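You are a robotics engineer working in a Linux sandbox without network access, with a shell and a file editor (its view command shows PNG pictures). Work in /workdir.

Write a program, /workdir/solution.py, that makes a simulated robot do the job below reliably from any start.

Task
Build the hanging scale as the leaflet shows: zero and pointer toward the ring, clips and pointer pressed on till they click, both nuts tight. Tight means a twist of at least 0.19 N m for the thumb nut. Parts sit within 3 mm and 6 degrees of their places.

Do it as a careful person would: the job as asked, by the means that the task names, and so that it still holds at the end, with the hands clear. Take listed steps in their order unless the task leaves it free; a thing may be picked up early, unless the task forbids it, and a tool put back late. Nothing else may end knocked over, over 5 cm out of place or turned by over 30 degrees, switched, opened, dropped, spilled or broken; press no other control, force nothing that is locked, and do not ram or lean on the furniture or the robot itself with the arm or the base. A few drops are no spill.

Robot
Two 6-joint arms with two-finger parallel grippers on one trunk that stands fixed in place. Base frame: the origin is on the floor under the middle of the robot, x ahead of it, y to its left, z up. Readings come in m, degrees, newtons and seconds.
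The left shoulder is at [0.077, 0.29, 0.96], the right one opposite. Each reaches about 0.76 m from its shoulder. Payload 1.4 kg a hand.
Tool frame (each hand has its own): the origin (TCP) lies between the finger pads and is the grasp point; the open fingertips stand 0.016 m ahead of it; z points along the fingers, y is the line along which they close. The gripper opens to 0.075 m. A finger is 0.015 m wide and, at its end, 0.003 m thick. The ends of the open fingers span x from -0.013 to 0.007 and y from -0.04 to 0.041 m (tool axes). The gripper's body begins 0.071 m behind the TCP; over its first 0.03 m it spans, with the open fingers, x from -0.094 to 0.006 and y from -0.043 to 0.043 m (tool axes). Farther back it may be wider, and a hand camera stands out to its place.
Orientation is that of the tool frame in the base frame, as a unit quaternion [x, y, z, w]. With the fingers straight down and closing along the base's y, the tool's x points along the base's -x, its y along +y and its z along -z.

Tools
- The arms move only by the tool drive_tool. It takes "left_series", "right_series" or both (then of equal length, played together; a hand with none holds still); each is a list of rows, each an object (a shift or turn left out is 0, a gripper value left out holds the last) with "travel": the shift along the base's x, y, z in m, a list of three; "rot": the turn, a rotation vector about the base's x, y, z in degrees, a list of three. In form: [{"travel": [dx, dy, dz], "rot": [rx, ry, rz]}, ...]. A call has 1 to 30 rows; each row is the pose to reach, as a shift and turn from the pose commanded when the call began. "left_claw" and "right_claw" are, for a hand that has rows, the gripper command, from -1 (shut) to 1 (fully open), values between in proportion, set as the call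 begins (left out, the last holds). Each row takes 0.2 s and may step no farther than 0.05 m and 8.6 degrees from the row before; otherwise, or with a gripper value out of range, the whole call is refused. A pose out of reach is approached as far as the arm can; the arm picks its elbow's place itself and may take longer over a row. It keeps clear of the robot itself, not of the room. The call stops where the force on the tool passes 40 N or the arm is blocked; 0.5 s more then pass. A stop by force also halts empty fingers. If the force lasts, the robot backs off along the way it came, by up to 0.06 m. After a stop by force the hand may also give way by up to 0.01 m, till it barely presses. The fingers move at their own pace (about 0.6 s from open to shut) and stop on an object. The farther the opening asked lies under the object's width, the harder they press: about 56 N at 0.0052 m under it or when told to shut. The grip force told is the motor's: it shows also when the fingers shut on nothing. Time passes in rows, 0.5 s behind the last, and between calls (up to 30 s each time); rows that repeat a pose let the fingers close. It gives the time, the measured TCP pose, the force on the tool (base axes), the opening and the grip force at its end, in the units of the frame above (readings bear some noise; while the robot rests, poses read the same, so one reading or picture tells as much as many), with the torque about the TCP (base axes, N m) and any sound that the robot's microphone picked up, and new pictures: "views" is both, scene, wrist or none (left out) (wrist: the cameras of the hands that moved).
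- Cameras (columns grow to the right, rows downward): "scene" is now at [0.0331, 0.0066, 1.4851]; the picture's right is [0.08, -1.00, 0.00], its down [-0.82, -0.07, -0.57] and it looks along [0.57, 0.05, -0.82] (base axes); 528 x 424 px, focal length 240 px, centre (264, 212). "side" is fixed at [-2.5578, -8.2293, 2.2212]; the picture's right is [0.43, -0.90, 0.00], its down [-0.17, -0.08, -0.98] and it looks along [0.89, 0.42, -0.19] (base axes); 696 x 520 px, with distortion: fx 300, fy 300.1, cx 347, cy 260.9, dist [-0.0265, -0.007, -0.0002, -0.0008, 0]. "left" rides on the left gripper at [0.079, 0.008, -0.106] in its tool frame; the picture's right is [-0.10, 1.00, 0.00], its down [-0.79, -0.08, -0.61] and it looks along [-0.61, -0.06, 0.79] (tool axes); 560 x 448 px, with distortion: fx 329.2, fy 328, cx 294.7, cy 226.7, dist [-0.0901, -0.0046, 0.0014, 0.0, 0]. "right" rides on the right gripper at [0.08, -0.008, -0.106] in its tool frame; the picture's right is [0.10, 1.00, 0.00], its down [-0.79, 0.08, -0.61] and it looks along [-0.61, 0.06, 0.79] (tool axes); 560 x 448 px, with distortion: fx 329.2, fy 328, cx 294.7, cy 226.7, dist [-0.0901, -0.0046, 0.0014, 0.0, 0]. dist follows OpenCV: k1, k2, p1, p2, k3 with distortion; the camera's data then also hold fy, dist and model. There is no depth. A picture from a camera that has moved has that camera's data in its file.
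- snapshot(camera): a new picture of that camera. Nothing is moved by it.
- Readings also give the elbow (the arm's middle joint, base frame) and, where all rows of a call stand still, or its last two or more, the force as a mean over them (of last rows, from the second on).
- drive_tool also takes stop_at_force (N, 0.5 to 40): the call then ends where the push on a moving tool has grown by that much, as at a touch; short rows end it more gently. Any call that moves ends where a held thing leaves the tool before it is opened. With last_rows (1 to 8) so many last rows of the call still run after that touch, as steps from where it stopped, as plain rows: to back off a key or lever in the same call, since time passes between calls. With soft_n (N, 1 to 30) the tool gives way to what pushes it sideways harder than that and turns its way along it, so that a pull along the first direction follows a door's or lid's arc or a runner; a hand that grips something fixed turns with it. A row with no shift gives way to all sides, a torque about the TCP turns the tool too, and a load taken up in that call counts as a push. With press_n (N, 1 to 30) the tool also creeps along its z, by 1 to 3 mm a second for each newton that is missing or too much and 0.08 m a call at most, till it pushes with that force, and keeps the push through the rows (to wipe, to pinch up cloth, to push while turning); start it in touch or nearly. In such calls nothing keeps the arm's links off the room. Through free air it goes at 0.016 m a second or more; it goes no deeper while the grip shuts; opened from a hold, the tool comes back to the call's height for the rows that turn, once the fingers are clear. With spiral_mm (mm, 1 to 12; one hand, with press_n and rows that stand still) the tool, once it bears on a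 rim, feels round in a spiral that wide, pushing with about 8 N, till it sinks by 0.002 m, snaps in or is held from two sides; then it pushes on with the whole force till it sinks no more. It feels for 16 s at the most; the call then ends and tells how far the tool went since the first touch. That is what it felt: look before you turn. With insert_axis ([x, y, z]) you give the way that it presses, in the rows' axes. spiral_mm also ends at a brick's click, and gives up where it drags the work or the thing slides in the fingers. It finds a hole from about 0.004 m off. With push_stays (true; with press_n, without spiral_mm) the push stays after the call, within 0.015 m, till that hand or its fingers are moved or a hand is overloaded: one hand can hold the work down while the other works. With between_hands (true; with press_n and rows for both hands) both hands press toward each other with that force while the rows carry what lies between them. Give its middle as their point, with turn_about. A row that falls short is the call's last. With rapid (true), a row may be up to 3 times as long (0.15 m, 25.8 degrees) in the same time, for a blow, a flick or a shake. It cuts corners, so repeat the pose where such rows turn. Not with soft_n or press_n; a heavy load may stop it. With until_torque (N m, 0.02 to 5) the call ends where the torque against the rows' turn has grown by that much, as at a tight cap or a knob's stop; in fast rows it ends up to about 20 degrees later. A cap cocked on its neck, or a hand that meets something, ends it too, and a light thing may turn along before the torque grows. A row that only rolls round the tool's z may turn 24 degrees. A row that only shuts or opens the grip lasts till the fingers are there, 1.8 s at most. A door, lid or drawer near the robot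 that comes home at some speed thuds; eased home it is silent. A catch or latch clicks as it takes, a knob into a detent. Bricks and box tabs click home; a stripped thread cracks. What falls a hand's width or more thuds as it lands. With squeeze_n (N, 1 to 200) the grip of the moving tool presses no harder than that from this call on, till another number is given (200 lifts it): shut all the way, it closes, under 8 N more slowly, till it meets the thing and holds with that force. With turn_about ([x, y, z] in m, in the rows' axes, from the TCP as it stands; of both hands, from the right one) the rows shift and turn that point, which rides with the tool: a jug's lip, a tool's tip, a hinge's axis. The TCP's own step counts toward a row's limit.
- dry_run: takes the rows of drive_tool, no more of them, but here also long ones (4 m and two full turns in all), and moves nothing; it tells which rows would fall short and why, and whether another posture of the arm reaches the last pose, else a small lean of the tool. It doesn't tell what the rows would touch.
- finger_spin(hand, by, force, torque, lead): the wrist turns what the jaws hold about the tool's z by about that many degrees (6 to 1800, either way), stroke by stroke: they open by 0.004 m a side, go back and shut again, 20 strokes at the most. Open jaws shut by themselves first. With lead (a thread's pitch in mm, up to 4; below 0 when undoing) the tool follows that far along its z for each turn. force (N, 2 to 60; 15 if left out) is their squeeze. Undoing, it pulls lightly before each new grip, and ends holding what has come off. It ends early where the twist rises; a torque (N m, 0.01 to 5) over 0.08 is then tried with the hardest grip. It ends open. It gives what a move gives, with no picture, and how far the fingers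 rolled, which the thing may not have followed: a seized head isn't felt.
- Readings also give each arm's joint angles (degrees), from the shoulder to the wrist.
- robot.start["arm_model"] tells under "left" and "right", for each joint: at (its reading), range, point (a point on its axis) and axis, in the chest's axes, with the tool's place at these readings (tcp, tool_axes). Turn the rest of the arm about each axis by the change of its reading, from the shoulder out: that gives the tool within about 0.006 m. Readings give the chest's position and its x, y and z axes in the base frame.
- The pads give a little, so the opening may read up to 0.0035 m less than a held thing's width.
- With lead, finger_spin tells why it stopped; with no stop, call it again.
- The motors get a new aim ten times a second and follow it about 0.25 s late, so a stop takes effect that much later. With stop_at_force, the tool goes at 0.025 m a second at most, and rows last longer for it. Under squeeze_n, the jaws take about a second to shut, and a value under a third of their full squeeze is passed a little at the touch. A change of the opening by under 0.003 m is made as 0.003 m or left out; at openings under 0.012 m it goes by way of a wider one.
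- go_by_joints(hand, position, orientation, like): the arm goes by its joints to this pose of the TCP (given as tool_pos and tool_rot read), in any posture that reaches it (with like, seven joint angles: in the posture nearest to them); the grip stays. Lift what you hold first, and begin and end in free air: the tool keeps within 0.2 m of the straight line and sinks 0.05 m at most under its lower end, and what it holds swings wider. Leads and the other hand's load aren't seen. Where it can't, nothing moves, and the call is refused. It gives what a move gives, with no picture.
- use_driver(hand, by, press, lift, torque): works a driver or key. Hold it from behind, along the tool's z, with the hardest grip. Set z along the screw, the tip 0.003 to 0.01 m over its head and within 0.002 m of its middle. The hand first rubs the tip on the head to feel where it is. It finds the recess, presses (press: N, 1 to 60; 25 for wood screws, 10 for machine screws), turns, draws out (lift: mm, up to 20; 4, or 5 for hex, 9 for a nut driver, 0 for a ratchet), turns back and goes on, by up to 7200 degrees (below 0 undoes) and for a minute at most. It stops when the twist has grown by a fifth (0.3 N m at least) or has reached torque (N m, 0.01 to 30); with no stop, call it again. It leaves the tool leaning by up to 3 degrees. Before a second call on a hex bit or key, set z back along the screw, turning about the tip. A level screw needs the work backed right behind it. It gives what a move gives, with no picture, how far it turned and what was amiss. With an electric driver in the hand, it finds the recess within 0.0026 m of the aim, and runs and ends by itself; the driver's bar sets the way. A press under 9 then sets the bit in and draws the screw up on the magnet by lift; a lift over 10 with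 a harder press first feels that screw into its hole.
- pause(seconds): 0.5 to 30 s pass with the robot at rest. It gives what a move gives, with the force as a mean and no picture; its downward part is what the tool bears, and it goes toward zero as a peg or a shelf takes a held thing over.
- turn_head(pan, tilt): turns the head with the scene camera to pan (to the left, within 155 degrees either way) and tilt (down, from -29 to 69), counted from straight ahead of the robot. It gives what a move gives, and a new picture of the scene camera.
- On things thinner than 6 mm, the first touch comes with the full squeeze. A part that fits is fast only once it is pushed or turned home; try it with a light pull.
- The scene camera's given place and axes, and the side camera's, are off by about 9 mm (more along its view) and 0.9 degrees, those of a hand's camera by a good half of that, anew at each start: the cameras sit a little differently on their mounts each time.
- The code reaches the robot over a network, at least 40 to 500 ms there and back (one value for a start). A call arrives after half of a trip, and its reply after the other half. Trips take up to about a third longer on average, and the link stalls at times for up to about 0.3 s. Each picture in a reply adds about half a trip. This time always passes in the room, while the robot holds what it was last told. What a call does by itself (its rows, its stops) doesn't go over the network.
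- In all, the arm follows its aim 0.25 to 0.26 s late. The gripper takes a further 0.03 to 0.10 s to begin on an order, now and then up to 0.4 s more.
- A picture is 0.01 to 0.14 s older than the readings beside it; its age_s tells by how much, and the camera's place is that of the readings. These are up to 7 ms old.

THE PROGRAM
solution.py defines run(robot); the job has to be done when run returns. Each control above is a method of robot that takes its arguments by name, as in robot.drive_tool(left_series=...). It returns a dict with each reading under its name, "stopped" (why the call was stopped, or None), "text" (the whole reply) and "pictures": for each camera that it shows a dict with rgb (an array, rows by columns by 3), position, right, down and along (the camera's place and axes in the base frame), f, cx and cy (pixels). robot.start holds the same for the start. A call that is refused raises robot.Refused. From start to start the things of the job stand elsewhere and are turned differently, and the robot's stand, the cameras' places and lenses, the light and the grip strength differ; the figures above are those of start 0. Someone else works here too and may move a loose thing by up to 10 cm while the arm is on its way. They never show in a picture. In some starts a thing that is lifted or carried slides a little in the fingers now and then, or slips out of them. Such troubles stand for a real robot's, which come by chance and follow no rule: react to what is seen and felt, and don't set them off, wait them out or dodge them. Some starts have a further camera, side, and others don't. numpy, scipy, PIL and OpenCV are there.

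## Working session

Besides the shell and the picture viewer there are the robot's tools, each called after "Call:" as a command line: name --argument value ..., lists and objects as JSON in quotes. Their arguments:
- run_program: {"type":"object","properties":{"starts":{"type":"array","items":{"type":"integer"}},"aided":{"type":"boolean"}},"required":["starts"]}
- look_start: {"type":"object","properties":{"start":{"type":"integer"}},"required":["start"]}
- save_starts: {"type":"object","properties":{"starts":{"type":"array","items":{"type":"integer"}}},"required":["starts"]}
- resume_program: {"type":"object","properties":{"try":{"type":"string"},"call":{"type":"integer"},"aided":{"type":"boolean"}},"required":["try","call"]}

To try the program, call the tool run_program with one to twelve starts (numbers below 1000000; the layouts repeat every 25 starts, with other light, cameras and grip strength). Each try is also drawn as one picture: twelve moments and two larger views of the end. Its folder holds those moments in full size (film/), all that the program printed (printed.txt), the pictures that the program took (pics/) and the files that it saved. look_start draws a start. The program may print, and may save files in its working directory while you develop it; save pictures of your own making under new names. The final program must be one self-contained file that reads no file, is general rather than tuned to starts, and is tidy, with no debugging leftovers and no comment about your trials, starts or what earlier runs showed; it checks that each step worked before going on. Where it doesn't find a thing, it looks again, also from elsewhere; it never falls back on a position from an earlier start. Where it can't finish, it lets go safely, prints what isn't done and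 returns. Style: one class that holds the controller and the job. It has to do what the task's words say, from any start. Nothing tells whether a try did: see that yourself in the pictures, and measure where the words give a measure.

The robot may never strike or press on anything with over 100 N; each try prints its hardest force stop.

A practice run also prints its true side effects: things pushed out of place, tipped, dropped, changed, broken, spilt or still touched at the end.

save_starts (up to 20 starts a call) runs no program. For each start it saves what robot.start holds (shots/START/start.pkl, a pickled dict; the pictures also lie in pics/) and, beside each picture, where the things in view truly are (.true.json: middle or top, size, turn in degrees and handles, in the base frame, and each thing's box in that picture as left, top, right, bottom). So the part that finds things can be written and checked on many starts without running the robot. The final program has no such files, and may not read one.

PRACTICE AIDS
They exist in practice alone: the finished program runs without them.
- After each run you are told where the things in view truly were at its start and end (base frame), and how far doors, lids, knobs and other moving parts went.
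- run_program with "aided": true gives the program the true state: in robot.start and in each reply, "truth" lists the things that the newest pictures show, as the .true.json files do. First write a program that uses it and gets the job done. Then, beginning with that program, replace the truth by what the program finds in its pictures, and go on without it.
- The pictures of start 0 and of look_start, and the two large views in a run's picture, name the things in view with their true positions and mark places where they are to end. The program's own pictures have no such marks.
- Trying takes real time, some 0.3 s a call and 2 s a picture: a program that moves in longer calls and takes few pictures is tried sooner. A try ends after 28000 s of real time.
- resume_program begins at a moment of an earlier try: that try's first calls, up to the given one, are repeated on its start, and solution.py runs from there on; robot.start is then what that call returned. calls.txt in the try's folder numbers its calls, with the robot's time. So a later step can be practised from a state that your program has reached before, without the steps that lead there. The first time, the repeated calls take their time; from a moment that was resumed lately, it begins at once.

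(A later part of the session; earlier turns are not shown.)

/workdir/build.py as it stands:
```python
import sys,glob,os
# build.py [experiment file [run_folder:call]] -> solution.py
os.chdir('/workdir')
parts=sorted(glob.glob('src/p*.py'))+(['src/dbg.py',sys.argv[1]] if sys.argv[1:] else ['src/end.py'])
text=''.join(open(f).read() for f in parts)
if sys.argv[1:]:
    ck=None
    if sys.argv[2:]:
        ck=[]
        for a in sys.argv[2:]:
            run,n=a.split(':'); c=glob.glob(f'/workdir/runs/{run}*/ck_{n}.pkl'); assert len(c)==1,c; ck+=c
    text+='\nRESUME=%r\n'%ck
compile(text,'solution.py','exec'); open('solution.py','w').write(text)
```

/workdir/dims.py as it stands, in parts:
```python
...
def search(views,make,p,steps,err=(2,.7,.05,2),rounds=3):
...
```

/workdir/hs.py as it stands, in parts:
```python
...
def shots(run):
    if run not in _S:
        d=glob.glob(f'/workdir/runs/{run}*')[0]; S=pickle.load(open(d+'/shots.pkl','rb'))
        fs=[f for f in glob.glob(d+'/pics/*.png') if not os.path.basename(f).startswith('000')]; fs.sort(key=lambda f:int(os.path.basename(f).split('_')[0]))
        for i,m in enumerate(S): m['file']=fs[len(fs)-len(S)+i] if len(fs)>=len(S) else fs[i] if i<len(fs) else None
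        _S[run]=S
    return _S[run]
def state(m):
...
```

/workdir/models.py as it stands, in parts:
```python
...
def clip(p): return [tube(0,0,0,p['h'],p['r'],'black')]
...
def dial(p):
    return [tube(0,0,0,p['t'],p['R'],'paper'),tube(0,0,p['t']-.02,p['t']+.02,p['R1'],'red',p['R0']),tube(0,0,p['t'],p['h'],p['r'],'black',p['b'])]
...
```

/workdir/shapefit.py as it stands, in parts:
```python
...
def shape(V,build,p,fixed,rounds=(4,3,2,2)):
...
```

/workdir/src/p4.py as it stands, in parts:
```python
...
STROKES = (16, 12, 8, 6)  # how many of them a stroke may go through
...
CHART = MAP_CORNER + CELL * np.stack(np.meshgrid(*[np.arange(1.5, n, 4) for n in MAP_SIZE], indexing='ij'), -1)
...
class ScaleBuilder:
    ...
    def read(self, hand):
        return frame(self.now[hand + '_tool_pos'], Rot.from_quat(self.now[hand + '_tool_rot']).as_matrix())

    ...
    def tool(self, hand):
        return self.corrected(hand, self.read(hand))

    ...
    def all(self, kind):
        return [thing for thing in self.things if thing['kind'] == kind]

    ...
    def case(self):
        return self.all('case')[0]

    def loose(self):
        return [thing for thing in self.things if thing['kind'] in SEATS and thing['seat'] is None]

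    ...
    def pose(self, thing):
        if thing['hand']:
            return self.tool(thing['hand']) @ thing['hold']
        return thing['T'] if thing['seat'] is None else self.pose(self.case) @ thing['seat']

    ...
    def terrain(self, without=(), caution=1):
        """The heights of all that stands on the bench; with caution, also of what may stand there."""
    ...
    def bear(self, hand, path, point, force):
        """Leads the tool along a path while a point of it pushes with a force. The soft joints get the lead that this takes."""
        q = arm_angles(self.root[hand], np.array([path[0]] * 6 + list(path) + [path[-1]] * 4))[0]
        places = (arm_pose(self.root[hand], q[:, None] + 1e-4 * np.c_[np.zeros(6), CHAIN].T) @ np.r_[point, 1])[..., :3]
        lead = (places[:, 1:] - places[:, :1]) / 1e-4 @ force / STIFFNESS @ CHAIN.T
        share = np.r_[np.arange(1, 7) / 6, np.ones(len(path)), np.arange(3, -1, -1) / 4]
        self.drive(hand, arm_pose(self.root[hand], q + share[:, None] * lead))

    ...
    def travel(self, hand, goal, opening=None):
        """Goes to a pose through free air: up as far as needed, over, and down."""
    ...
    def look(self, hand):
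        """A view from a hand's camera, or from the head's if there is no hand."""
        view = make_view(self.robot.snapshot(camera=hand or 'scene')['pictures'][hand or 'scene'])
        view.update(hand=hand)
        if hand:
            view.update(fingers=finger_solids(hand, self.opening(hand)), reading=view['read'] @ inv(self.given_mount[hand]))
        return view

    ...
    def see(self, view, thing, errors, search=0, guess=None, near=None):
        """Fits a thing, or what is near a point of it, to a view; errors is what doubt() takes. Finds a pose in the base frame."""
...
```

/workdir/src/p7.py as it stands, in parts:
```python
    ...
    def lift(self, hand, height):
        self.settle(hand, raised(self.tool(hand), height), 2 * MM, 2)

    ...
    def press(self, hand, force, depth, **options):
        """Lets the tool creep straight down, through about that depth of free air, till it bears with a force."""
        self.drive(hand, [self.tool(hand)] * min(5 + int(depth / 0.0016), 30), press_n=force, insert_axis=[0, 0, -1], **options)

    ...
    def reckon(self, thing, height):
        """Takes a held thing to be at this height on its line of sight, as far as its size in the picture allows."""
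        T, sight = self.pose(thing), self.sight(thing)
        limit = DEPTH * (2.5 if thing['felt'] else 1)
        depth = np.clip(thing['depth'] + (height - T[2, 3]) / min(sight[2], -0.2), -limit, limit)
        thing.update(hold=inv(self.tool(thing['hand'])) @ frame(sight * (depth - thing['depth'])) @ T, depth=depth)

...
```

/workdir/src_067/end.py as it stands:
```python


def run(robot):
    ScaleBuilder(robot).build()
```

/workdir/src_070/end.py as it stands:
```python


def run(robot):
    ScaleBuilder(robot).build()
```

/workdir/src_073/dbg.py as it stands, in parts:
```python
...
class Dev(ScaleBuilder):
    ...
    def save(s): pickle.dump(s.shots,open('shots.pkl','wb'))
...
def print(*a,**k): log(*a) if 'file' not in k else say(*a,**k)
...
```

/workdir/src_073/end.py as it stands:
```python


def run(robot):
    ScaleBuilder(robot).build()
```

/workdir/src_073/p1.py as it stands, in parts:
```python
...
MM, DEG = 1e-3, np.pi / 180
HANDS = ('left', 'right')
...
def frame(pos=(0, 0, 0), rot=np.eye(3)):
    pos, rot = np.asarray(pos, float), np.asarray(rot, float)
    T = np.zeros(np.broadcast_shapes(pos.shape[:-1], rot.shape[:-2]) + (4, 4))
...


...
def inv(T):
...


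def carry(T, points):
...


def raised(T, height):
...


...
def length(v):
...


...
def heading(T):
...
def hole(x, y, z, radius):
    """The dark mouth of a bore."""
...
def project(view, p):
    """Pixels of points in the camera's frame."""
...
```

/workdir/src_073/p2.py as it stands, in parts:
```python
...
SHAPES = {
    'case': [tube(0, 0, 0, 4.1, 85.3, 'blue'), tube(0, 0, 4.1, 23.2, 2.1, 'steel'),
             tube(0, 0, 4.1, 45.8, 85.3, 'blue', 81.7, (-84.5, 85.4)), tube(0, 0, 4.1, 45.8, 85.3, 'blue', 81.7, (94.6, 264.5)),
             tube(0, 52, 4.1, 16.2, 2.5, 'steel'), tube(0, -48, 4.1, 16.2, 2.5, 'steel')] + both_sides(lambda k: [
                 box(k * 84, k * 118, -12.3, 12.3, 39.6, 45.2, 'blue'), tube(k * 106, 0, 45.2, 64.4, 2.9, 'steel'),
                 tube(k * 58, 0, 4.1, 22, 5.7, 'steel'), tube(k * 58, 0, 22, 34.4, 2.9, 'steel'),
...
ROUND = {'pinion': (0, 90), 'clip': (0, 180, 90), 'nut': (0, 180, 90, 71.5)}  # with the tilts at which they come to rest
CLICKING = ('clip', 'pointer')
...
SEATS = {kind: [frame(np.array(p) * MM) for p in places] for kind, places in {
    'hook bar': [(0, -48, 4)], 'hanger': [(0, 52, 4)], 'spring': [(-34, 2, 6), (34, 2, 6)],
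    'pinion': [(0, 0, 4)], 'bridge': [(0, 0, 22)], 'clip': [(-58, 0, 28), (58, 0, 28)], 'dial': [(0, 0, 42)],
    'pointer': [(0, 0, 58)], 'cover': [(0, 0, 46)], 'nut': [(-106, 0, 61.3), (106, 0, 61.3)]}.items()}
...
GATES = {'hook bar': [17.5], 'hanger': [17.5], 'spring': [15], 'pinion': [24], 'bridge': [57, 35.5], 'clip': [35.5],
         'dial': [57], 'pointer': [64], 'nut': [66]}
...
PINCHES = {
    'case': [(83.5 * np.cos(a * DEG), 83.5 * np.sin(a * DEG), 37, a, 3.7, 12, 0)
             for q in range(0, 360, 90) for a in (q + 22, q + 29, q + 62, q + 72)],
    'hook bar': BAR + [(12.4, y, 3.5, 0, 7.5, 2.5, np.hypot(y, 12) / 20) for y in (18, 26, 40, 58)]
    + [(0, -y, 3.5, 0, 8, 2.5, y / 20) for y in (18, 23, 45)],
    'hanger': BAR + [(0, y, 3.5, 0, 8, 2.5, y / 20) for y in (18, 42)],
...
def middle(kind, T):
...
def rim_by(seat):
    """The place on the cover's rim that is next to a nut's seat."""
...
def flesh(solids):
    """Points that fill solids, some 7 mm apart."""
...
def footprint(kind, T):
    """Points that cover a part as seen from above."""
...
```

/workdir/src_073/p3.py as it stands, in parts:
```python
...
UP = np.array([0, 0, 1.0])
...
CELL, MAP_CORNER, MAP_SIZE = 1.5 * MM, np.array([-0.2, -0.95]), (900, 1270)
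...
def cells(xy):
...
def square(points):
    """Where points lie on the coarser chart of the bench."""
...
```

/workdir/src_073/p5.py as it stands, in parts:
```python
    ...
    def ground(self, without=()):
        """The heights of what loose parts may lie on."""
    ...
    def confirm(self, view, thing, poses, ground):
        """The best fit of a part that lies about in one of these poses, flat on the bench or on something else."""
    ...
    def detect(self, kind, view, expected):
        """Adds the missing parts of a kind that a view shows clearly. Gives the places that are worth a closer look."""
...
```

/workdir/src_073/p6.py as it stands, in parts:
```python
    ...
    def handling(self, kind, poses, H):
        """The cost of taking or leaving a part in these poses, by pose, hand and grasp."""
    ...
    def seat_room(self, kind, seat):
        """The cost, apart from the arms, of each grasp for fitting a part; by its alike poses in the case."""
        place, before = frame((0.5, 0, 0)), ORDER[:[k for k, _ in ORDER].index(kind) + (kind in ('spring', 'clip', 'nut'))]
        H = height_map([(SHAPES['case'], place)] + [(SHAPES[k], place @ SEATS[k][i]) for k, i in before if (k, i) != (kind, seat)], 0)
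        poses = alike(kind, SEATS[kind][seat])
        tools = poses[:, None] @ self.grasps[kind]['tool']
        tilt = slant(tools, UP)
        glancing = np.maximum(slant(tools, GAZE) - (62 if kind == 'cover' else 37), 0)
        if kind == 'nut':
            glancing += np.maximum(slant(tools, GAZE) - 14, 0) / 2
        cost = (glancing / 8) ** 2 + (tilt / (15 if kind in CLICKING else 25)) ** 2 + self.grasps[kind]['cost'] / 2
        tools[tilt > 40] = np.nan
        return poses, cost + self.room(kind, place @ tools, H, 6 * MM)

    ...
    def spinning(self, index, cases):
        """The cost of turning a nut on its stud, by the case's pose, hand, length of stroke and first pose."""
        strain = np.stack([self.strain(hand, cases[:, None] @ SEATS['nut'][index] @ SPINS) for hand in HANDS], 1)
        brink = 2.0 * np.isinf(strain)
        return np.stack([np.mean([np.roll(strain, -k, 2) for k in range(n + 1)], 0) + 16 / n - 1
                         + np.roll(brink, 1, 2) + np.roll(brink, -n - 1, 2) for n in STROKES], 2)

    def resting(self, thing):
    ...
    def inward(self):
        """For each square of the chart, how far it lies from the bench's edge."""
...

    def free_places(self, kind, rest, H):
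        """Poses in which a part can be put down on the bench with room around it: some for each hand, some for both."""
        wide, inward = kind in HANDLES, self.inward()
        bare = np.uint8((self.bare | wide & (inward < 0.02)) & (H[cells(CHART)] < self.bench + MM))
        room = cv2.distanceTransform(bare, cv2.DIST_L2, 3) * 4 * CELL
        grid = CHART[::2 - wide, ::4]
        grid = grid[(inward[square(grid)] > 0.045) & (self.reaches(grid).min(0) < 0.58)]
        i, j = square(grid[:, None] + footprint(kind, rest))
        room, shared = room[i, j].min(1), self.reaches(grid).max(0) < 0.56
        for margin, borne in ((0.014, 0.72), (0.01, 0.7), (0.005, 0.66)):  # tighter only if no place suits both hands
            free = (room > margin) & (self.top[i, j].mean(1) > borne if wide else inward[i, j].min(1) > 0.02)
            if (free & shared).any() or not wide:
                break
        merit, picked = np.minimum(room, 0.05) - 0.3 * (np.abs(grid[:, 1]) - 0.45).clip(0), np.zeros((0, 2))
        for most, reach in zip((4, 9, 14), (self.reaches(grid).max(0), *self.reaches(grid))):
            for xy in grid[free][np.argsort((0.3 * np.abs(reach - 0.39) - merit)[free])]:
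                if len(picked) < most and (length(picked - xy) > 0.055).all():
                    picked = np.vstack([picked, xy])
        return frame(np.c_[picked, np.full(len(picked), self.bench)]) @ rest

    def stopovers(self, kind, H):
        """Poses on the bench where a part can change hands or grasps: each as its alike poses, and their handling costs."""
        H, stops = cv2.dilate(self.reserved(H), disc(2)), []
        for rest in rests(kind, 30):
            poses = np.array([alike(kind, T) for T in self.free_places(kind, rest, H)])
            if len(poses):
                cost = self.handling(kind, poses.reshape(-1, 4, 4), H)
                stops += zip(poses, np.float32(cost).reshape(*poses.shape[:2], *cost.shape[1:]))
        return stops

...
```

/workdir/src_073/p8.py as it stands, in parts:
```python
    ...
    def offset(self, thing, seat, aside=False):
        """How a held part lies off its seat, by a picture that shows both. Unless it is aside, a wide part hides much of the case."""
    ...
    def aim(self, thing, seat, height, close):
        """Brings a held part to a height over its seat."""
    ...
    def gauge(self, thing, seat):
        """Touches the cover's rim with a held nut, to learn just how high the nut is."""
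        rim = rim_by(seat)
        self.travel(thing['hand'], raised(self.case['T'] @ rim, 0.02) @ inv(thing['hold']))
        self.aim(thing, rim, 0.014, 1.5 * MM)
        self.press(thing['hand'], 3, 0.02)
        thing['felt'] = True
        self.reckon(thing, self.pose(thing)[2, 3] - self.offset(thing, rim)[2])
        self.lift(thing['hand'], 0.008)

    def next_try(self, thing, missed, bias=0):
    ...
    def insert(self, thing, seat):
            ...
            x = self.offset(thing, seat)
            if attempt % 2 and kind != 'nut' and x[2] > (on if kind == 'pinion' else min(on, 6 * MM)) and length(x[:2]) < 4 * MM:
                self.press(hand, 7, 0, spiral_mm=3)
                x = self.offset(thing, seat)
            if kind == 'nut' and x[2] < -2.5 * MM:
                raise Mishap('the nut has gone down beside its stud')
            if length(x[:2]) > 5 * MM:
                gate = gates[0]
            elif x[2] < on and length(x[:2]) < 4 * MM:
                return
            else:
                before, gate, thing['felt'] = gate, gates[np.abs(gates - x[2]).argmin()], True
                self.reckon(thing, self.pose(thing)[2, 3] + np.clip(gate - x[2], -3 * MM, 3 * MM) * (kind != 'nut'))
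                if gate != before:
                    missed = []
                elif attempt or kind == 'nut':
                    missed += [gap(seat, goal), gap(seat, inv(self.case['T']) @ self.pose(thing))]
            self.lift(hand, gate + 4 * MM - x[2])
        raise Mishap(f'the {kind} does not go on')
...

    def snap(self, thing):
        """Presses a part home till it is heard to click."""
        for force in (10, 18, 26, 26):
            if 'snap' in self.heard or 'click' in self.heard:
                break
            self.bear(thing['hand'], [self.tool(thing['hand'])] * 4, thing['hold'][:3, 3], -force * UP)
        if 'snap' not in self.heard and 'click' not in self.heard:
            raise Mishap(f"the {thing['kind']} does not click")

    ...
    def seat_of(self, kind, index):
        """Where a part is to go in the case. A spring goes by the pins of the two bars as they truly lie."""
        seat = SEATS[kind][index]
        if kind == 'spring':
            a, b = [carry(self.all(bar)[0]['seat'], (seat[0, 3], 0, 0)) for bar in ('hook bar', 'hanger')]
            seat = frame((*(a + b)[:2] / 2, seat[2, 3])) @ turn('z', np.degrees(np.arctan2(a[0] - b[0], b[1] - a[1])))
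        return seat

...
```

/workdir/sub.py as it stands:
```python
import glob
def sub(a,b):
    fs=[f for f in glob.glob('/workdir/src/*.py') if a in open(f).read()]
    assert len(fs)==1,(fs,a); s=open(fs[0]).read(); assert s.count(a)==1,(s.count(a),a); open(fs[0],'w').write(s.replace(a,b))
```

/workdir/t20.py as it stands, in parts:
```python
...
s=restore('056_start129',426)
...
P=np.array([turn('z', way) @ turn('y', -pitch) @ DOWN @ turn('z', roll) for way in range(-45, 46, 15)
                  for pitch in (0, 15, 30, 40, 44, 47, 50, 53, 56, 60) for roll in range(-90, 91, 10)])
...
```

View /workdir/v/a.png

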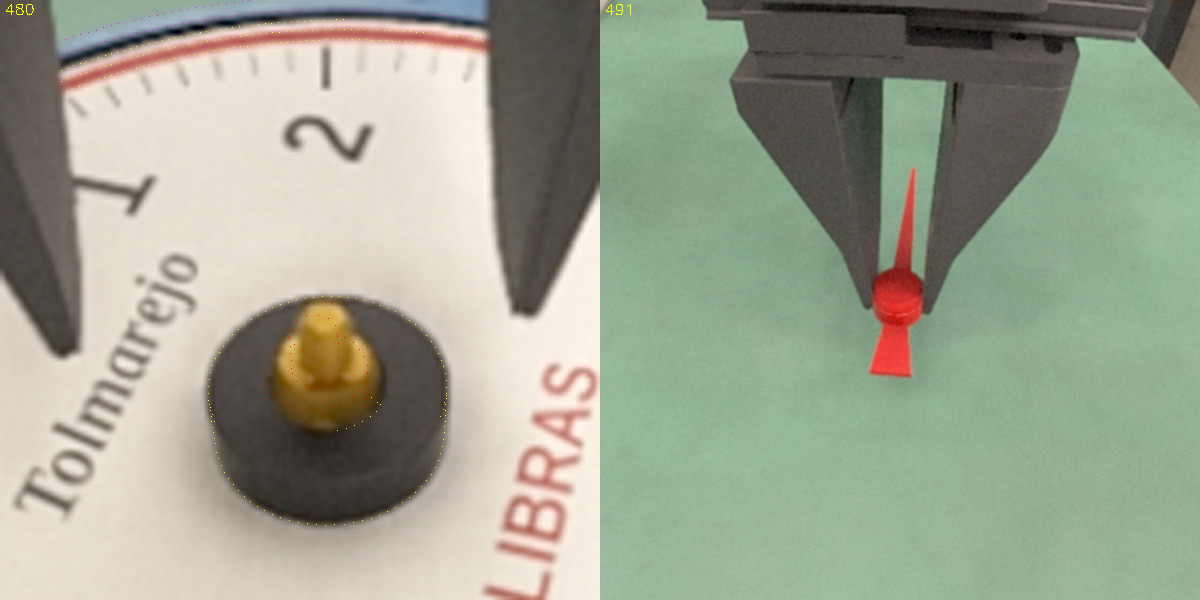

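```bash
cd /workdir && cat > t30.py <<'EOF'
exec(open('hs.py').read())
import re
rows=[]
for d in sorted(glob.glob('runs/06[3-7]_*')+glob.glob('runs/07[03]_*')):
    L=open(d+'/log.txt').read().split('\n'); dial=None; on=False; last=None; n=0; res=None
    for l in L:
        if l.startswith('RELEASE dial') and 'est [' in l: dial=[float(x) for x in re.search(r'est \[(.*?)\]',l)[1].split()]; dn=int(re.search(r'#(\d+)',l)[1])
        if l.startswith('> insert pointer'): on=True
        elif on and "'press_n': 4" in l: n+=1
        elif on and 'offset #' in l: last=[float(x) for x in re.search(r'offset #\d+ \[(.*?)\]',l)[1].split()]
        elif on and l.startswith('< insert'): on=False; res=last
        elif on and l.startswith('Trying'): on=False
    if res is None or dial is None or any('pointer does not click' in l for l in L): continue
    m=[m for m in shots(d[5:]) if m['n']<=dn][-1]; s,v=state(m)
    C=[T for k,T,sh in m['fits'] if k=='case'][-1]; D=[T for k,T,sh in m['fits'] if k=='dial'][-1]; s.case['T']=C; s.all('dial')[0]['T']=D; s.all('dial')[0]['seat']=inv(C)@D
    p=s.all('pinion')[0]; f=s.see(v,p,(1.5,0.05,0.02,0.02),6,C@SEATS['pinion'][0]); x=(inv(C)@f['T'])[:2,3]*1e3
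    rows.append([n,*dial[:2],*res[:2],*x,f['share']]); print(d[5:],np.round(rows[-1],2),f['count'],flush=True)
R=np.array(rows); np.save('t30.npy',R)
for name,k in(('dial',R[:,1:3]),('stub',R[:,5:7])):
    y=R[:,3:5]; b=(k*y).sum()/(k*k).sum(); print(name,'slope %.2f'%b,'rms before %.2f after %.2f'%(np.sqrt((y**2).sum(1).mean()),np.sqrt(((y-b*k)**2).sum(1).mean())))
EOF
OMP_NUM_THREADS=1 python t30.py | awk 'NR%3==0 || /slope/'
```

```text
063_start139 [ 1.   0.5 -0.5 -0.4  1.   0.2  0.2  0.7] 31
063_start143 [ 1.   0.  -1.1 -0.3  1.1 -0.1 -0.3  0.6] 29
063_start148 [ 2.   0.2  0.1 -0.3  0.3  0.2  0.2  0.8] 32
063_start151 [11.  -0.5 -1.  -1.7  1.2 -0.1 -0.3  0.5] 21
064_start156 [ 1.   0.6 -0.6 -1.   0.1  0.  -0.5  0.8] 35
064_start160 [ 1.  -1.5 -0.2 -1.  -0.4 -0.4 -0.2  0.7] 29
064_start169 [ 1.  -0.7  0.4 -2.2  0.6  0.3  0.4  0.7] 29
065_start163 [ 1.  -1.2  0.7 -0.8  1.2 -0.1  1.   0.6] 24
065_start170 [ 1.  -1.3 -0.6 -0.5  1.2 -0.5 -0.6  0.7] 31
065_start177 [ 1.   0.4 -1.   0.3  1.2 -0.8 -0.6  0.6] 26
066_start176 [ 1.  -1.1 -0.8 -1.4  1.4 -0.5  0.4  0.5] 20
066_start183 [ 2.   0.4  1.  -0.5  0.6  0.4  0.1  0.6] 26
066_start192 [ 1.  -0.1 -1.6  0.4 -0.9  0.5 -0.3  0.6] 25
066_start199 [ 2.   0.1  1.1 -0.7  0.1 -0.   0.3  0.7] 28
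067_start189 [ 2.  -1.1  0.1 -0.7 -0.2 -0.4  0.6  0.6] 23
067_start196 [ 1.  -0.3 -1.3 -0.1  1.2 -0.1 -0.1  0.6] 28
067_start206 [ 3.  -1.8  0.5 -1.6  0.  -0.6  0.6  0.6] 27
070_start204 [ 5.  -0.6 -1.1 -1.  -2.2  2.1 -1.   0.7] 28
070_start210 [ 1.  -0.3  0.1 -0.2 -0.   0.3  0.2  0.6] 25
070_start213 [18.   0.3  2.2  0.8  2.9  0.4  1.   0.9] 22
073_start219 [ 8.  -0.1  0.1 -1.4  0.9 -0.4 -0.1  0.7] 30
073_start223 [19.   1.8 -0.7  0.7 -2.1  1.4 -0.7  0.7] 33
dial slope 0.48 rms before 1.47 after 1.33
stub slope 0.44 rms before 1.47 after 1.43
```

```bash
cd /workdir && cat > e.py <<'EOF'
from sub import sub
sub("""        \"\"\"Touches the cover's rim with a held nut, to learn just how high the nut is.\"\"\"
        rim = rim_by(seat)
        self.travel(thing['hand'], raised(self.case['T'] @ rim, 0.02) @ inv(thing['hold']))
        self.aim(thing, rim, 0.014, 1.5 * MM)
        self.press(thing['hand'], 3, 0.02)
        thing['felt'] = True
        self.reckon(thing, self.pose(thing)[2, 3] - self.offset(thing, rim)[2])
        self.lift(thing['hand'], 0.008)
""","""        \"\"\"Learns just how high a held part is: a nut touches the cover's rim, the pointer its pin, well beside the hole.\"\"\"
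        hand, kind = thing['hand'], thing['kind']
        if kind == 'nut':
            spot, hover = rim_by(seat), 0.014
        else:  # off toward a finger, so that the touch doesn't swivel it
            spot, hover = raised(seat, GATES[kind][0] * MM - seat[2, 3]) @ frame(5.5 * MM * inv(thing['hold'])[:3, 1]), 0.009
        self.travel(hand, raised(self.case['T'] @ spot, 0.02) @ inv(thing['hold']))
        self.aim(thing, spot, hover, 0.1 * hover)
        self.press(hand, 3, hover + 0.006)
        thing['felt'] = True
        self.reckon(thing, self.pose(thing)[2, 3] - self.offset(thing, spot)[2])
        self.lift(hand, 0.008)
""")
sub("""        if kind == 'nut':
            self.gauge(thing, seat)
""","""        if kind in ('nut', 'pointer'):
            self.gauge(thing, seat)
""")
sub("""            elif x[2] < on and length(x[:2]) < 4 * MM:
                return
""","""            elif x[2] < on and length(x[:2]) < 4 * MM or kind in CLICKING and self.clicked():
                return
""")
sub("""    def snap(self, thing):
        \"\"\"Presses a part home till it is heard to click.\"\"\"
        for force in (10, 18, 26, 26):
            if 'snap' in self.heard or 'click' in self.heard:
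                break
            self.bear(thing['hand'], [self.tool(thing['hand'])] * 4, thing['hold'][:3, 3], -force * UP)
        if 'snap' not in self.heard and 'click' not in self.heard:
""","""    def clicked(self):
        return 'snap' in self.heard or 'click' in self.heard

    def snap(self, thing):
        \"\"\"Presses a part home till it is heard to click.\"\"\"
        for force in (10, 18, 26, 26):
            if not self.clicked():
                self.bear(thing['hand'], [self.tool(thing['hand'])] * 4, thing['hold'][:3, 3], -force * UP)
        if not self.clicked():
""")
sub("""        \"\"\"Where a part is to go in the case. A spring goes by the pins of the two bars as they truly lie.\"\"\"
        seat = SEATS[kind][index]
""","""        \"\"\"Where a part is to go in the case. A spring goes by the pins of the bars as they lie; the pointer's pin leans with the dial.\"\"\"
        seat = SEATS[kind][index]
        if kind == 'pointer':
            seat = frame(self.all('dial')[0]['seat'][:3, 3] * (0.6, 0.6, 0)) @ seat
""")
sub("""        merit, picked = np.minimum(room, 0.05) - 0.3 * (np.abs(grid[:, 1]) - 0.45).clip(0), np.zeros((0, 2))
""","""        merit = np.minimum(room, 0.05) - 0.3 * (np.abs(grid[:, 1]) - 0.45).clip(0) - 0.015 * self.brink(kind, grid)
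        picked = np.zeros((0, 2))
""")
sub("""    def free_places(self, kind, rest, H):
""","""    def brink(self, kind, points):
        \"\"\"The cost of putting a part down near the bench's edge, over which it might roll if it slipped.\"\"\"
        return (0.1 - self.inward()[square(points)]).clip(0) / 0.03 * (kind in (*ROUND, 'spring'))

    def free_places(self, kind, rest, H):
""")
sub("""                cost = self.handling(kind, poses.reshape(-1, 4, 4), H)
                stops += zip(poses, np.float32(cost).reshape(*poses.shape[:2], *cost.shape[1:]))
""","""                cost = self.handling(kind, poses.reshape(-1, 4, 4), H).reshape(*poses.shape[:2], len(HANDS), -1)
                stops += zip(poses, np.float32(cost + self.brink(kind, poses[..., None, None, :2, 3])))
""")
sub("""        brink = 2.0 * np.isinf(strain)
        return np.stack([np.mean([np.roll(strain, -k, 2) for k in range(n + 1)], 0) + 16 / n - 1
                         + np.roll(brink, 1, 2) + np.roll(brink, -n - 1, 2) for n in STROKES], 2)
""","""        limit = 2.0 * np.isinf(strain)
        return np.stack([np.mean([np.roll(strain, -k, 2) for k in range(n + 1)], 0) + 16 / n - 1
                         + np.roll(limit, 1, 2) + np.roll(limit, -n - 1, 2) for n in STROKES], 2)
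""")
EOF
python e.py; python build.py; grep -n "def square" -A4 src/p*.py; grep -n -E "Trying|^> |^add|Stopped" runs/073_start226*/log.txt | tail -8 | cut -c1-160
cat > t31.py <<'EOF'
exec(open('hs.py').read())
S=shots('073_start226'); n0=int(sys.argv[1])
for m in S:
    if m['n']<n0 or not m['hand'] or any(k=='hanger' for k,*_ in m['poses']): continue
    tr=[t for t in m['truth'] or [] if t['name']=='ring hanger']
    if not tr: continue
    s,v=state(m); s.site=s.case['T']; s.tall=np.zeros(MAP_SIZE,bool); s.top=np.ones(CHART.shape[:2],bool); s.edge=np.float32(CHART[[0, 0, -1, -1], [0, -1, -1, 0]]); s.root={'left':np.array([.1,.29,.96]),'right':np.array([.1,-.29,.96])}
    g=s.ground(); F=s.spot(v,'hanger',g)
    print(m['n'],tr[0]['centre'],tr[0]['yaw'],tr[0]['tilt'],'dist %.2f'%length(v['camera'][:3,3]-tr[0]['centre']),[(round(sc,2),np.round(middle('hanger',P[0])*1e3),round(heading(P[0])),round(s.confirm(v,dict(kind='hanger'),P,g)['share'],2)) for sc,P in F[:2]],flush=True)
EOF
OMP_NUM_THREADS=1 python t31.py 100 2>&1 | head -30
```

```text
src/p3.py:97:def square(points):
src/p3.py-98-    """Where points lie on the coarser chart of the bench."""
src/p3.py-99-    return tuple(index // 4 for index in cells(points[..., :2]))
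src/p3.py-100-
src/p3.py-101-
200:> insert hanger [call 227]
203:Trying again: the arm met something on its way, or lost its load.
204:> empty_hands [call 229]
207:> seek hanger [call 232]
208:> seek_case [call 278]
215:> seek_case [call 362]
243:Stopped, as no hanger found. Not fitted: hanger, spring, spring, pinion, bridge, clip, clip, dial, pointer, cover, nut, nut
244:> empty_hands [call 439]
<string>:1409: RuntimeWarning: overflow encountered in multiply
234 [0.411, -0.187, 0.762] 149.0 13 dist 0.23 []
237 [0.411, -0.187, 0.762] 149.0 13 dist 0.33 []
239 [0.411, -0.187, 0.762] 149.0 13 dist 0.52 []
242 [0.411, -0.187, 0.762] 149.0 13 dist 0.29 []
245 [0.411, -0.187, 0.762] 149.0 13 dist 0.74 []
247 [0.411, -0.187, 0.762] 149.0 13 dist 0.34 []
250 [0.411, -0.187, 0.762] 149.0 13 dist 0.31 []
253 [0.411, -0.187, 0.762] 149.0 13 dist 0.30 []
256 [0.411, -0.187, 0.762] 149.0 13 dist 0.28 []
259 [0.411, -0.187, 0.762] 149.0 13 dist 0.35 []
262 [0.411, -0.187, 0.762] 149.0 13 dist 0.28 []
264 [0.411, -0.187, 0.762] 149.0 13 dist 0.57 []
267 [0.411, -0.187, 0.762] 149.0 13 dist 0.61 []
269 [0.411, -0.187, 0.762] 149.0 13 dist 0.85 []
271 [0.411, -0.187, 0.762] 149.0 13 dist 0.35 []
275 [0.411, -0.187, 0.762] 149.0 13 dist 0.28 []
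278 [0.411, -0.187, 0.762] 149.0 13 dist 0.74 []
280 [0.411, -0.187, 0.762] 149.0 13 dist 0.49 []
282 [0.411, -0.187, 0.762] 149.0 13 dist 0.69 []
285 [0.411, -0.187, 0.762] 149.0 13 dist 0.43 []
288 [0.411, -0.187, 0.762] 149.0 13 dist 0.45 []
291 [0.411, -0.187, 0.762] 149.0 13 dist 0.37 []
294 [0.411, -0.187, 0.762] 149.0 13 dist 0.82 []
297 [0.411, -0.187, 0.762] 149.0 13 dist 0.28 []
300 [0.411, -0.187, 0.762] 149.0 13 dist 0.55 []
303 [0.411, -0.187, 0.762] 149.0 13 dist 0.29 []
306 [0.411, -0.187, 0.762] 149.0 13 dist 0.85 []
309 [0.411, -0.187, 0.762] 149.0 13 dist 0.34 []
313 [0.411, -0.187, 0.762] 149.0 13 dist 0.32 []
```

```bash
cd /workdir && sed -i "s/s.top=np.ones(CHART.shape\[:2\],bool);/s.top=np.zeros(CHART.shape[:2],bool); s.top[1:-1,1:-1]=True;/" t31.py && OMP_NUM_THREADS=1 python t31.py 100 2>&1 | grep -v "dist 0.[5-9]" | head -24; python ov.py 073_start226 2 600 234:-:300 242:-:300
```

```text
234 [0.411, -0.187, 0.762] 149.0 13 dist 0.23 []
237 [0.411, -0.187, 0.762] 149.0 13 dist 0.33 []
242 [0.411, -0.187, 0.762] 149.0 13 dist 0.29 []
247 [0.411, -0.187, 0.762] 149.0 13 dist 0.34 []
250 [0.411, -0.187, 0.762] 149.0 13 dist 0.31 []
253 [0.411, -0.187, 0.762] 149.0 13 dist 0.30 []
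256 [0.411, -0.187, 0.762] 149.0 13 dist 0.28 []
259 [0.411, -0.187, 0.762] 149.0 13 dist 0.35 []
262 [0.411, -0.187, 0.762] 149.0 13 dist 0.28 []
271 [0.411, -0.187, 0.762] 149.0 13 dist 0.35 []
275 [0.411, -0.187, 0.762] 149.0 13 dist 0.28 []
280 [0.411, -0.187, 0.762] 149.0 13 dist 0.49 [(0.46, array([ 406., -237.,  748.]), 172, np.float64(0.32))]
285 [0.411, -0.187, 0.762] 149.0 13 dist 0.43 [(0.5, array([ 415., -172.,  748.]), 128, np.float64(0.35))]
288 [0.411, -0.187, 0.762] 149.0 13 dist 0.45 []
291 [0.411, -0.187, 0.762] 149.0 13 dist 0.37 [(0.41, array([ 534., -803.,  748.]), 172, np.float64(0.13))]
297 [0.411, -0.187, 0.762] 149.0 13 dist 0.28 []
303 [0.411, -0.187, 0.762] 149.0 13 dist 0.29 []
309 [0.411, -0.187, 0.762] 149.0 13 dist 0.34 []
313 [0.411, -0.187, 0.762] 149.0 13 dist 0.32 []
318 [0.411, -0.187, 0.762] 149.0 13 dist 0.48 []
320 [0.411, -0.187, 0.762] 149.0 13 dist 0.31 []
323 [0.411, -0.187, 0.762] 149.0 13 dist 0.31 []
327 [0.411, -0.187, 0.762] 149.0 13 dist 0.39 []
330 [0.411, -0.187, 0.762] 149.0 13 dist 0.18 []
```

View /workdir/v/a.png

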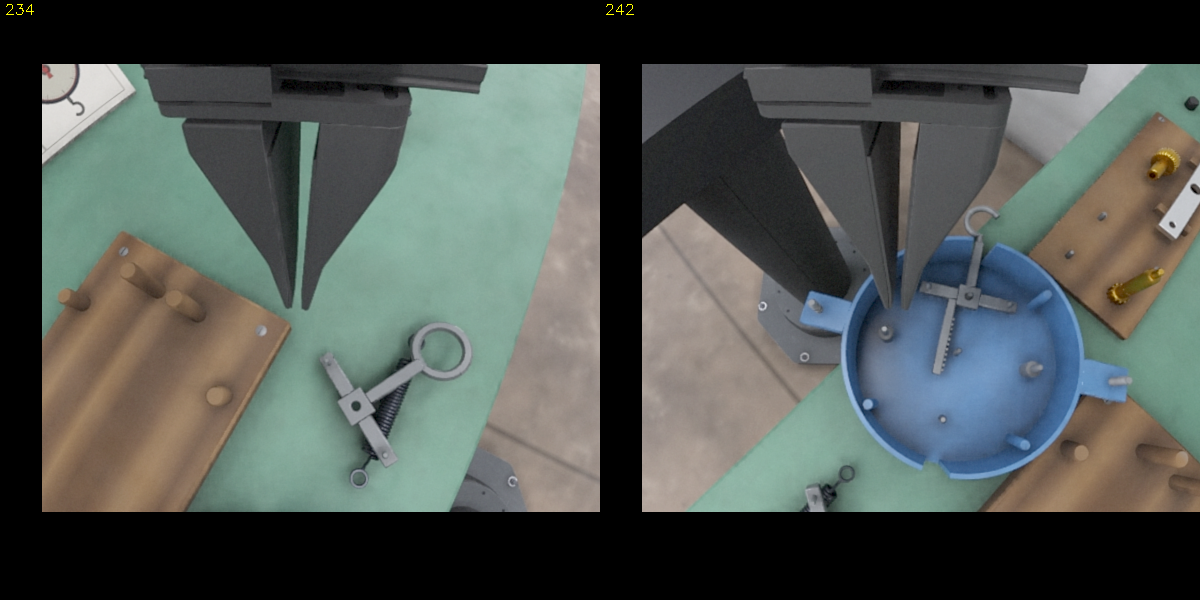

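```bash
cd /workdir && cat > t31.py <<'EOF'
exec(open('hs.py').read())
S=shots('073_start226'); n0=int(sys.argv[1])
for m in S:
    if m['n']<n0 or not m['hand'] or any(k=='hanger' for k,*_ in m['poses']): continue
    tr=[t for t in m['truth'] or [] if t['name']=='ring hanger']
    if not tr or length(m['camera'][:3,3]-tr[0]['centre'])>0.5: continue
    s,v=state(m); s.site=s.case['T']; s.tall=np.zeros(MAP_SIZE,bool); s.top=np.zeros(CHART.shape[:2],bool); s.top[1:-1,1:-1]=True; s.edge=np.float32(CHART[[0, 0, -1, -1], [0, -1, -1, 0]]); s.root={'left':np.array([.1,.29,.96]),'right':np.array([.1,-.29,.96])}
    s.top[CHART[...,0]<0.33]=False
    g=s.terrain(caution=0); F=s.spot(v,'hanger',g,s.loose()); out=[]
    for sc,P in F[:2]:
        f=s.confirm(v,dict(kind='hanger'),P,g); out.append((round(sc,2),np.round(middle('hanger',P[0])*1e3),round(heading(P[0])),round(f['share'],2),np.round(middle('hanger',f['T'])*1e3),round(heading(f['T'])),round(np.degrees(np.arccos(f['T'][2,2])))))
    uv=project(v,carry(inv(v['camera']),np.array(tr[0]['centre'])))
    print(m['n'],'px',np.round(uv),'dist %.2f'%length(v['camera'][:3,3]-tr[0]['centre']),out,flush=True)
print(tr,[ (np.round(middle(k,T)*1e3),heading(T)) for k,T,*_ in m['poses'] if k=='spring'],[t for t in S[-1]['truth'] if 'spring' in t['name']])
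EOF
OMP_NUM_THREADS=1 python t31.py 100 2>&1 | sed 's/np.float64//g; s/array//g' | head -40 | cut -c1-220
```

```text
234 px [187. 136.] dist 0.23 [(0.44, ([ 419., -186.,  757.]), 150, (0.81), ([ 417., -186.,  762.]), 150, 8), (0.43, ([ 419., -186.,  757.]), 150, (0.83), ([ 417., -186.,  761.]), 150, 13)]
237 px [465. 314.] dist 0.33 [(0.45, ([ 415., -193.,  748.]), 158, (0.72), ([ 414., -184.,  762.]), 150, 14)]
242 px [431. -41.] dist 0.29 []
247 px [ 236. -479.] dist 0.34 []
250 px [169. 278.] dist 0.31 [(0.41, ([ 424., -193.,  748.]), 158, (0.7), ([ 424., -188.,  759.]), 149, 14), (0.41, ([ 424., -194.,  748.]), 158, (0.69), ([ 424., -188.,  759.]), 149, 14)]
253 px [ 139. -276.] dist 0.30 []
256 px [365. 241.] dist 0.28 []
259 px [ 291. -333.] dist 0.35 []
262 px [292. 270.] dist 0.28 []
271 px [636. 169.] dist 0.35 []
275 px [229. 243.] dist 0.28 [(0.41, ([ 409., -192.,  748.]), 150, (0.46), ([ 411., -189.,  750.]), 151, 1)]
280 px [344. 159.] dist 0.49 [(0.53, ([ 404., -240.,  748.]), 172, 0.0, ([ 404., -240.,  752.]), 172, 7)]
285 px [514. 306.] dist 0.43 [(0.49, ([ 413., -183.,  757.]), 142, (0.72), ([ 418., -186.,  758.]), 149, 12)]
288 px [130. 344.] dist 0.45 []
291 px [-5120. -5566.] dist 0.37 [(0.41, ([ 534., -803.,  748.]), 172, (0.13), ([ 531., -805.,  748.]), 174, 1)]
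297 px [629. 165.] dist 0.28 []
303 px [429. -57.] dist 0.29 []
309 px [ 243. -274.] dist 0.34 []
313 px [540. 288.] dist 0.32 []
318 px [896. 420.] dist 0.48 []
320 px [141. 297.] dist 0.31 [(0.49, ([ 413., -198.,  748.]), 158, (0.75), ([ 413., -186.,  762.]), 150, 13)]
323 px [524.  83.] dist 0.31 [(0.44, ([ 414., -193.,  748.]), 158, (0.72), ([ 414., -187.,  759.]), 150, 13)]
327 px [ 37951. -14108.] dist 0.39 []
330 px [ 1434. -1222.] dist 0.18 []
333 px [491. 323.] dist 0.35 [(0.5, ([ 418., -194.,  748.]), 158, (0.74), ([ 414., -184.,  761.]), 150, 14)]
336 px [ 13170. -17493.] dist 0.25 []
339 px [269. 139.] dist 0.22 [(0.54, ([ 411., -187.,  748.]), 150, (0.71), ([ 413., -185.,  761.]), 150, 14), (0.44, ([ 412., -185.,  757.]), 150, (0.72), ([ 413., -185.,  761.]), 150, 14)]
342 px [316. 111.] dist 0.22 []
348 px [204. 262.] dist 0.29 []
351 px [ 295. -453.] dist 0.35 []
354 px [332. 296.] dist 0.41 []
357 px [300. 282.] dist 0.29 []
364 px [156. 182.] dist 0.41 [(0.52, ([ 419., -202.,  748.]), 158, (0.72), ([ 415., -188.,  761.]), 150, 12)]
367 px [-11603. -13648.] dist 0.29 []
373 px [630. 214.] dist 0.31 []
381 px [ 229. -136.] dist 0.31 []
384 px [62526. -2102.] dist 0.24 [(0.4, ([481., 263., 769.]), 180, (0.39), ([480., 260., 763.]), -176, 5)]
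386 px [444. -44.] dist 0.29 []
395 px [453. 340.] dist 0.34 [(0.41, ([ 413., -195.,  748.]), 158, (0.7), ([ 415., -191.,  751.]), 152, 9)]
399 px [56.  4.] dist 0.31 []
```

```bash
cd /workdir && diff -r src_073 src | grep -E '^[<>]' | wc -l && diff -r src_073 src | grep -E '^>' | cut -c1-150 | head -60
```

```text
60
>         free = np.r_[1, 1, 1, 0.1 if kind == 'bridge' and not thing.get('hand') else 1, 1, 1]  # its roll hardly shows
>         found = fit(view, solids, inv(C) @ T, doubt(T, *errors) * np.outer(free, free), others, (8, 5, 3, 2) if search > 10 else (4, 3, 2), search)
>         limit = 2.0 * np.isinf(strain)
>                          + np.roll(limit, 1, 2) + np.roll(limit, -n - 1, 2) for n in STROKES], 2)
>     def brink(self, kind, points):
>         """The cost of putting a part down near the bench's edge, over which it might roll if it slipped."""
>         return (0.1 - self.inward()[square(points)]).clip(0) / 0.03 * (kind in (*ROUND, 'spring'))
> 
>         merit = np.minimum(room, 0.05) - 0.3 * (np.abs(grid[:, 1]) - 0.45).clip(0) - 0.015 * self.brink(kind, grid)
>         picked = np.zeros((0, 2))
>                 cost = self.handling(kind, poses.reshape(-1, 4, 4), H).reshape(*poses.shape[:2], len(HANDS), -1)
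>                 stops += zip(poses, np.float32(cost + self.brink(kind, poses[..., None, None, :2, 3])))
>         if kind == 'bridge':  # its sides mirror what is around, so it is taken to lie flat unless it very clearly leans
>             guess = guess @ turn('x', -np.degrees(np.arctan(guess[2, 1] / guess[2, 2])))
>         if kind == 'bridge' and found['share'] < 0.92:
>             found = self.better(view, thing, found, guess @ turn('x', [30, -30]), errors, search, max(0.92 - found['share'], 0.08))
>         """Learns just how high a held part is: a nut touches the cover's rim, the pointer its pin, well beside the hole."""
>         hand, kind = thing['hand'], thing['kind']
>         if kind == 'nut':
>             spot, hover = rim_by(seat), 0.014
>         else:  # off toward a finger, so that the touch doesn't swivel it
>             spot, hover = raised(seat, GATES[kind][0] * MM - seat[2, 3]) @ frame(5.5 * MM * inv(thing['hold'])[:3, 1]), 0.009
>         self.travel(hand, raised(self.case['T'] @ spot, 0.02) @ inv(thing['hold']))
>         self.aim(thing, spot, hover, 0.1 * hover)
>         self.press(hand, 3, hover + 0.006)
>         self.reckon(thing, self.pose(thing)[2, 3] - self.offset(thing, spot)[2])
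>         self.lift(hand, 0.008)
>             elif x[2] < on and length(x[:2]) < 4 * MM or kind in CLICKING and self.clicked():
>     def clicked(self):
>         return 'snap' in self.heard or 'click' in self.heard
> 
>             if not self.clicked():
>                 self.bear(thing['hand'], [self.tool(thing['hand'])] * 4, thing['hold'][:3, 3], -force * UP)
>         if not self.clicked():
>         """Where a part is to go in the case. A spring goes by the pins of the bars as they lie; the pointer's pin leans with the dial."""
>         if kind == 'pointer':
>             seat = frame(self.all('dial')[0]['seat'][:3, 3] * (0.6, 0.6, 0)) @ seat
>         if kind in ('nut', 'pointer'):
```

```bash
cd /workdir && cat > e.py <<'EOF'
from sub import sub
sub("""    def detect(self, kind, view, expected):
        \"\"\"Adds the missing parts of a kind that a view shows clearly. Gives the places that are worth a closer look.\"\"\"
        ground, hints = self.ground(), []
        for score, poses in self.spot(view, kind, ground):
            place = middle(kind, poses[0])
""","""    def detect(self, kind, view, expected, heaped):
        \"\"\"Adds the missing parts of a kind that a view shows clearly. Gives the places that are worth a closer look.

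        heaped: allows for a part that has fallen onto another, against which its outline shows poorly.\"\"\"
        below, hints = self.ground(), []
        ground = self.terrain(caution=0) if heaped else below
        for score, poses in self.spot(view, kind, ground, self.loose() * heaped):
            place, under = middle(kind, poses[0]), cells(footprint(kind, poses[0]))
            score += 0.25 * (ground[under] > below[under]).any()
""")
sub("""            hints += self.detect(kind, view, expected) if view else []
""","""            hints += self.detect(kind, view, expected, rounds == 3) if view else []
""")
sub("""            elif not views and rounds < 2:
""","""            elif not views and rounds < 3:
""")
sub("""FLESH = {kind: flesh(SHAPES[kind]) for kind in PINCHES}
""","""FLESH = {kind: flesh(SHAPES[kind]) for kind in (*PINCHES, 'board')}
""")
EOF
python e.py; python build.py; cat ck.py | head -20; cat > t32.py <<'EOF'
exec(open('hs.py').read())
S=shots('073_start226')
for m in S:
    if m['n'] not in (234,237,250,275,280,285,320,339,384,395): continue
    s,v=state(m); s.site=s.case['T']; s.tall=np.zeros(MAP_SIZE,bool); s.top=np.zeros(CHART.shape[:2],bool); s.top[1:-1,1:-1]=True; s.edge=np.float32(CHART[[0, 0, -1, -1], [0, -1, -1, 0]]); s.root={'left':np.array([.1,.29,.96]),'right':np.array([.1,-.29,.96])}
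    s.top[CHART[...,0]<0.33]=False
    h=s.detect('hanger',v,np.zeros(3),True); t=s.all('hanger')
    print(m['n'],[round(x[0],2) for x in h],t and (np.round(middle('hanger',t[0]['T'])*1e3),round(heading(t[0]['T'])),round(np.degrees(np.arccos(t[0]['T'][2,2])))))
EOF
OMP_NUM_THREADS=1 python t32.py 2>&1 | sed 's/np.float64//g; s/array//g'; cat exp/rest.py; grep CHECKPOINT runs/073_start226*/log.txt runs/073_start216*/log.txt | cut -c1-120
```

```text
import pickle,glob,numpy as np,sys
exec(open('/workdir/solution.py').read().split('\nimport pickle, time')[0])
np.set_printoptions(precision=1,suppress=True,linewidth=200)
def load(run,n):
    d=pickle.load(open(glob.glob(f'/workdir/runs/{run}*/ck_{n}.pkl')[0],'rb'))
    s=ScaleBuilder.__new__(ScaleBuilder); s.__dict__.update(d['state']); s.grasps,s.seats,s.views={k:make_grasps(k) for k in PINCHES},{},[]
    s.kept=0; return s
def brief(T): return '%s h%.1f'%(T[:3,3]*1e3,heading(T))
234 [(0.69), (0.68)] (([ 417., -186.,  762.]), 150, 8)
237 [(0.7)] []
250 [(0.66), (0.66)] []
275 [(0.66)] []
280 [(0.78)] []
285 [(0.74)] []
320 [(0.74)] (([ 413., -186.,  762.]), 150, 13)
339 [(0.79), (0.69)] (([ 413., -185.,  761.]), 150, 14)
384 [(0.65)] []
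395 [(0.66)] []
def experiment(s):
    if s.site is None: s.persist(s.move_case,ORDER)
    for k,i in ORDER[:STOP]:
        t=s.fitted(k,i)
        if not t or k=='nut' and t['seat'][2,3]>.059: s.persist(s.do_step,k,i)
    if STOP==13: final(s)
STOP=13
runs/073_start226/log.txt:CHECKPOINT survey 75 t=189
runs/073_start226/log.txt:CHECKPOINT seek  170 t=390
runs/073_start226/log.txt:CHECKPOINT insert ('hook bar', 0) 214 t=437
runs/073_start216/log.txt:CHECKPOINT survey 124 t=354
runs/073_start216/log.txt:CHECKPOINT put  187 t=519
runs/073_start216/log.txt:CHECKPOINT insert ('hook bar', 0) 243 t=602
runs/073_start216/log.txt:CHECKPOINT insert ('hanger', 0) 273 t=648
runs/073_start216/log.txt:CHECKPOINT insert ('spring', 0) 298 t=683
runs/073_start216/log.txt:CHECKPOINT insert ('spring', 1) 328 t=724
runs/073_start216/log.txt:CHECKPOINT insert ('pinion', 0) 397 t=843
runs/073_start216/log.txt:CHECKPOINT insert ('bridge', 0) 418 t=880
runs/073_start216/log.txt:CHECKPOINT insert ('clip', 0) 510 t=1032
runs/073_start216/log.txt:CHECKPOINT insert ('clip', 1) 569 t=1125
runs/073_start216/log.txt:CHECKPOINT insert ('dial', 0) 618 t=1229
```

```bash
cd /workdir && grep "CHECKPOINT.*dial" runs/073_start223*/log.txt runs/073_start222*/log.txt; sed 's/STOP=13/STOP=10/' exp/rest.py > exp/rest10.py; N=$(grep "CHECKPOINT.*dial" runs/073_start223*/log.txt | awk '{print $(NF-1)}'); python build.py exp/rest10.py 073_start216:618 073_start223:$N; tail -2 solution.py; ls runs | tail -3
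```

```text
runs/073_start223/log.txt:CHECKPOINT insert ('dial', 0) 480 t=910
runs/073_start222/log.txt:CHECKPOINT insert ('dial', 0) 581 t=1169

RESUME=['/workdir/runs/073_start216/ck_618.pkl', '/workdir/runs/073_start223/ck_480.pkl']
073_start225
073_start226
073_start227
```

Call:
resume_program --try "runs/073_start216" --call 618 --aided true

```text
start 216: the program ran to its end; ended at 1317 s after 63 calls; force stops 0; side effects: none; picture: runs/074_start216/film.png
truly, at the start (base frame, m): ring hanger middle [0.491, -0.382, 0.748], turned -21.0 degrees; hook bar middle [0.672, -0.265, 0.748], turned 120.0 degrees; coil spring middle [0.416, 0.034, 0.746], turned -84.0 degrees; coil spring middle [0.442, -0.15, 0.746], turned -112.0 degrees; brass pinion middle [0.47, 0.145, 0.778], turned -90.0 degrees; bearing bridge middle [0.471, 0.293, 0.76], turned -91.0 degrees; scale dial middle [0.74, -0.453, 0.745], turned -13.0 degrees; glazed cover middle [0.737, 0.299, 0.755], turned 22.0 degrees; scale pointer middle [0.454, -0.578, 0.746], turned -166.0 degrees; push clip middle [0.509, 0.477, 0.746], turned -91.0 degrees; thumb nut middle [0.655, 0.116, 0.753], turned 128.0 degrees; push clip middle [0.434, 0.259, 0.754], turned 30.0 degrees; thumb nut middle [0.533, 0.127, 0.753], turned 105.0 degrees; scale case middle [0.575, -0.05, 0.791], turned -90.0 degrees
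truly, at the end (base frame, m): ring hanger middle [0.343, 0.089, 0.752], turned 31.0 degrees; hook bar middle [0.421, -0.043, 0.752], turned 30.0 degrees; coil spring middle [0.36, -0.007, 0.753], turned 30.0 degrees; coil spring middle [0.419, 0.029, 0.753], turned -150.0 degrees; brass pinion middle [0.391, 0.009, 0.774], turned -103.0 degrees; bearing bridge middle [0.39, 0.009, 0.765], turned -149.0 degrees; scale dial middle [0.391, 0.009, 0.787], turned 30.0 degrees; glazed cover middle [0.737, 0.299, 0.755], turned 22.0 degrees; scale pointer middle [0.379, 0.028, 0.803], turned 31.0 degrees; push clip middle [0.441, 0.038, 0.774], turned 14.0 degrees; thumb nut middle [0.655, 0.116, 0.753], turned 128.0 degrees; thumb nut middle [0.533, 0.127, 0.753], turned 105.0 degrees; scale case middle [0.391, 0.009, 0.773], turned 30.0 degrees
19 views, clock 1316 calls 681 cpu 7 MB 142
```

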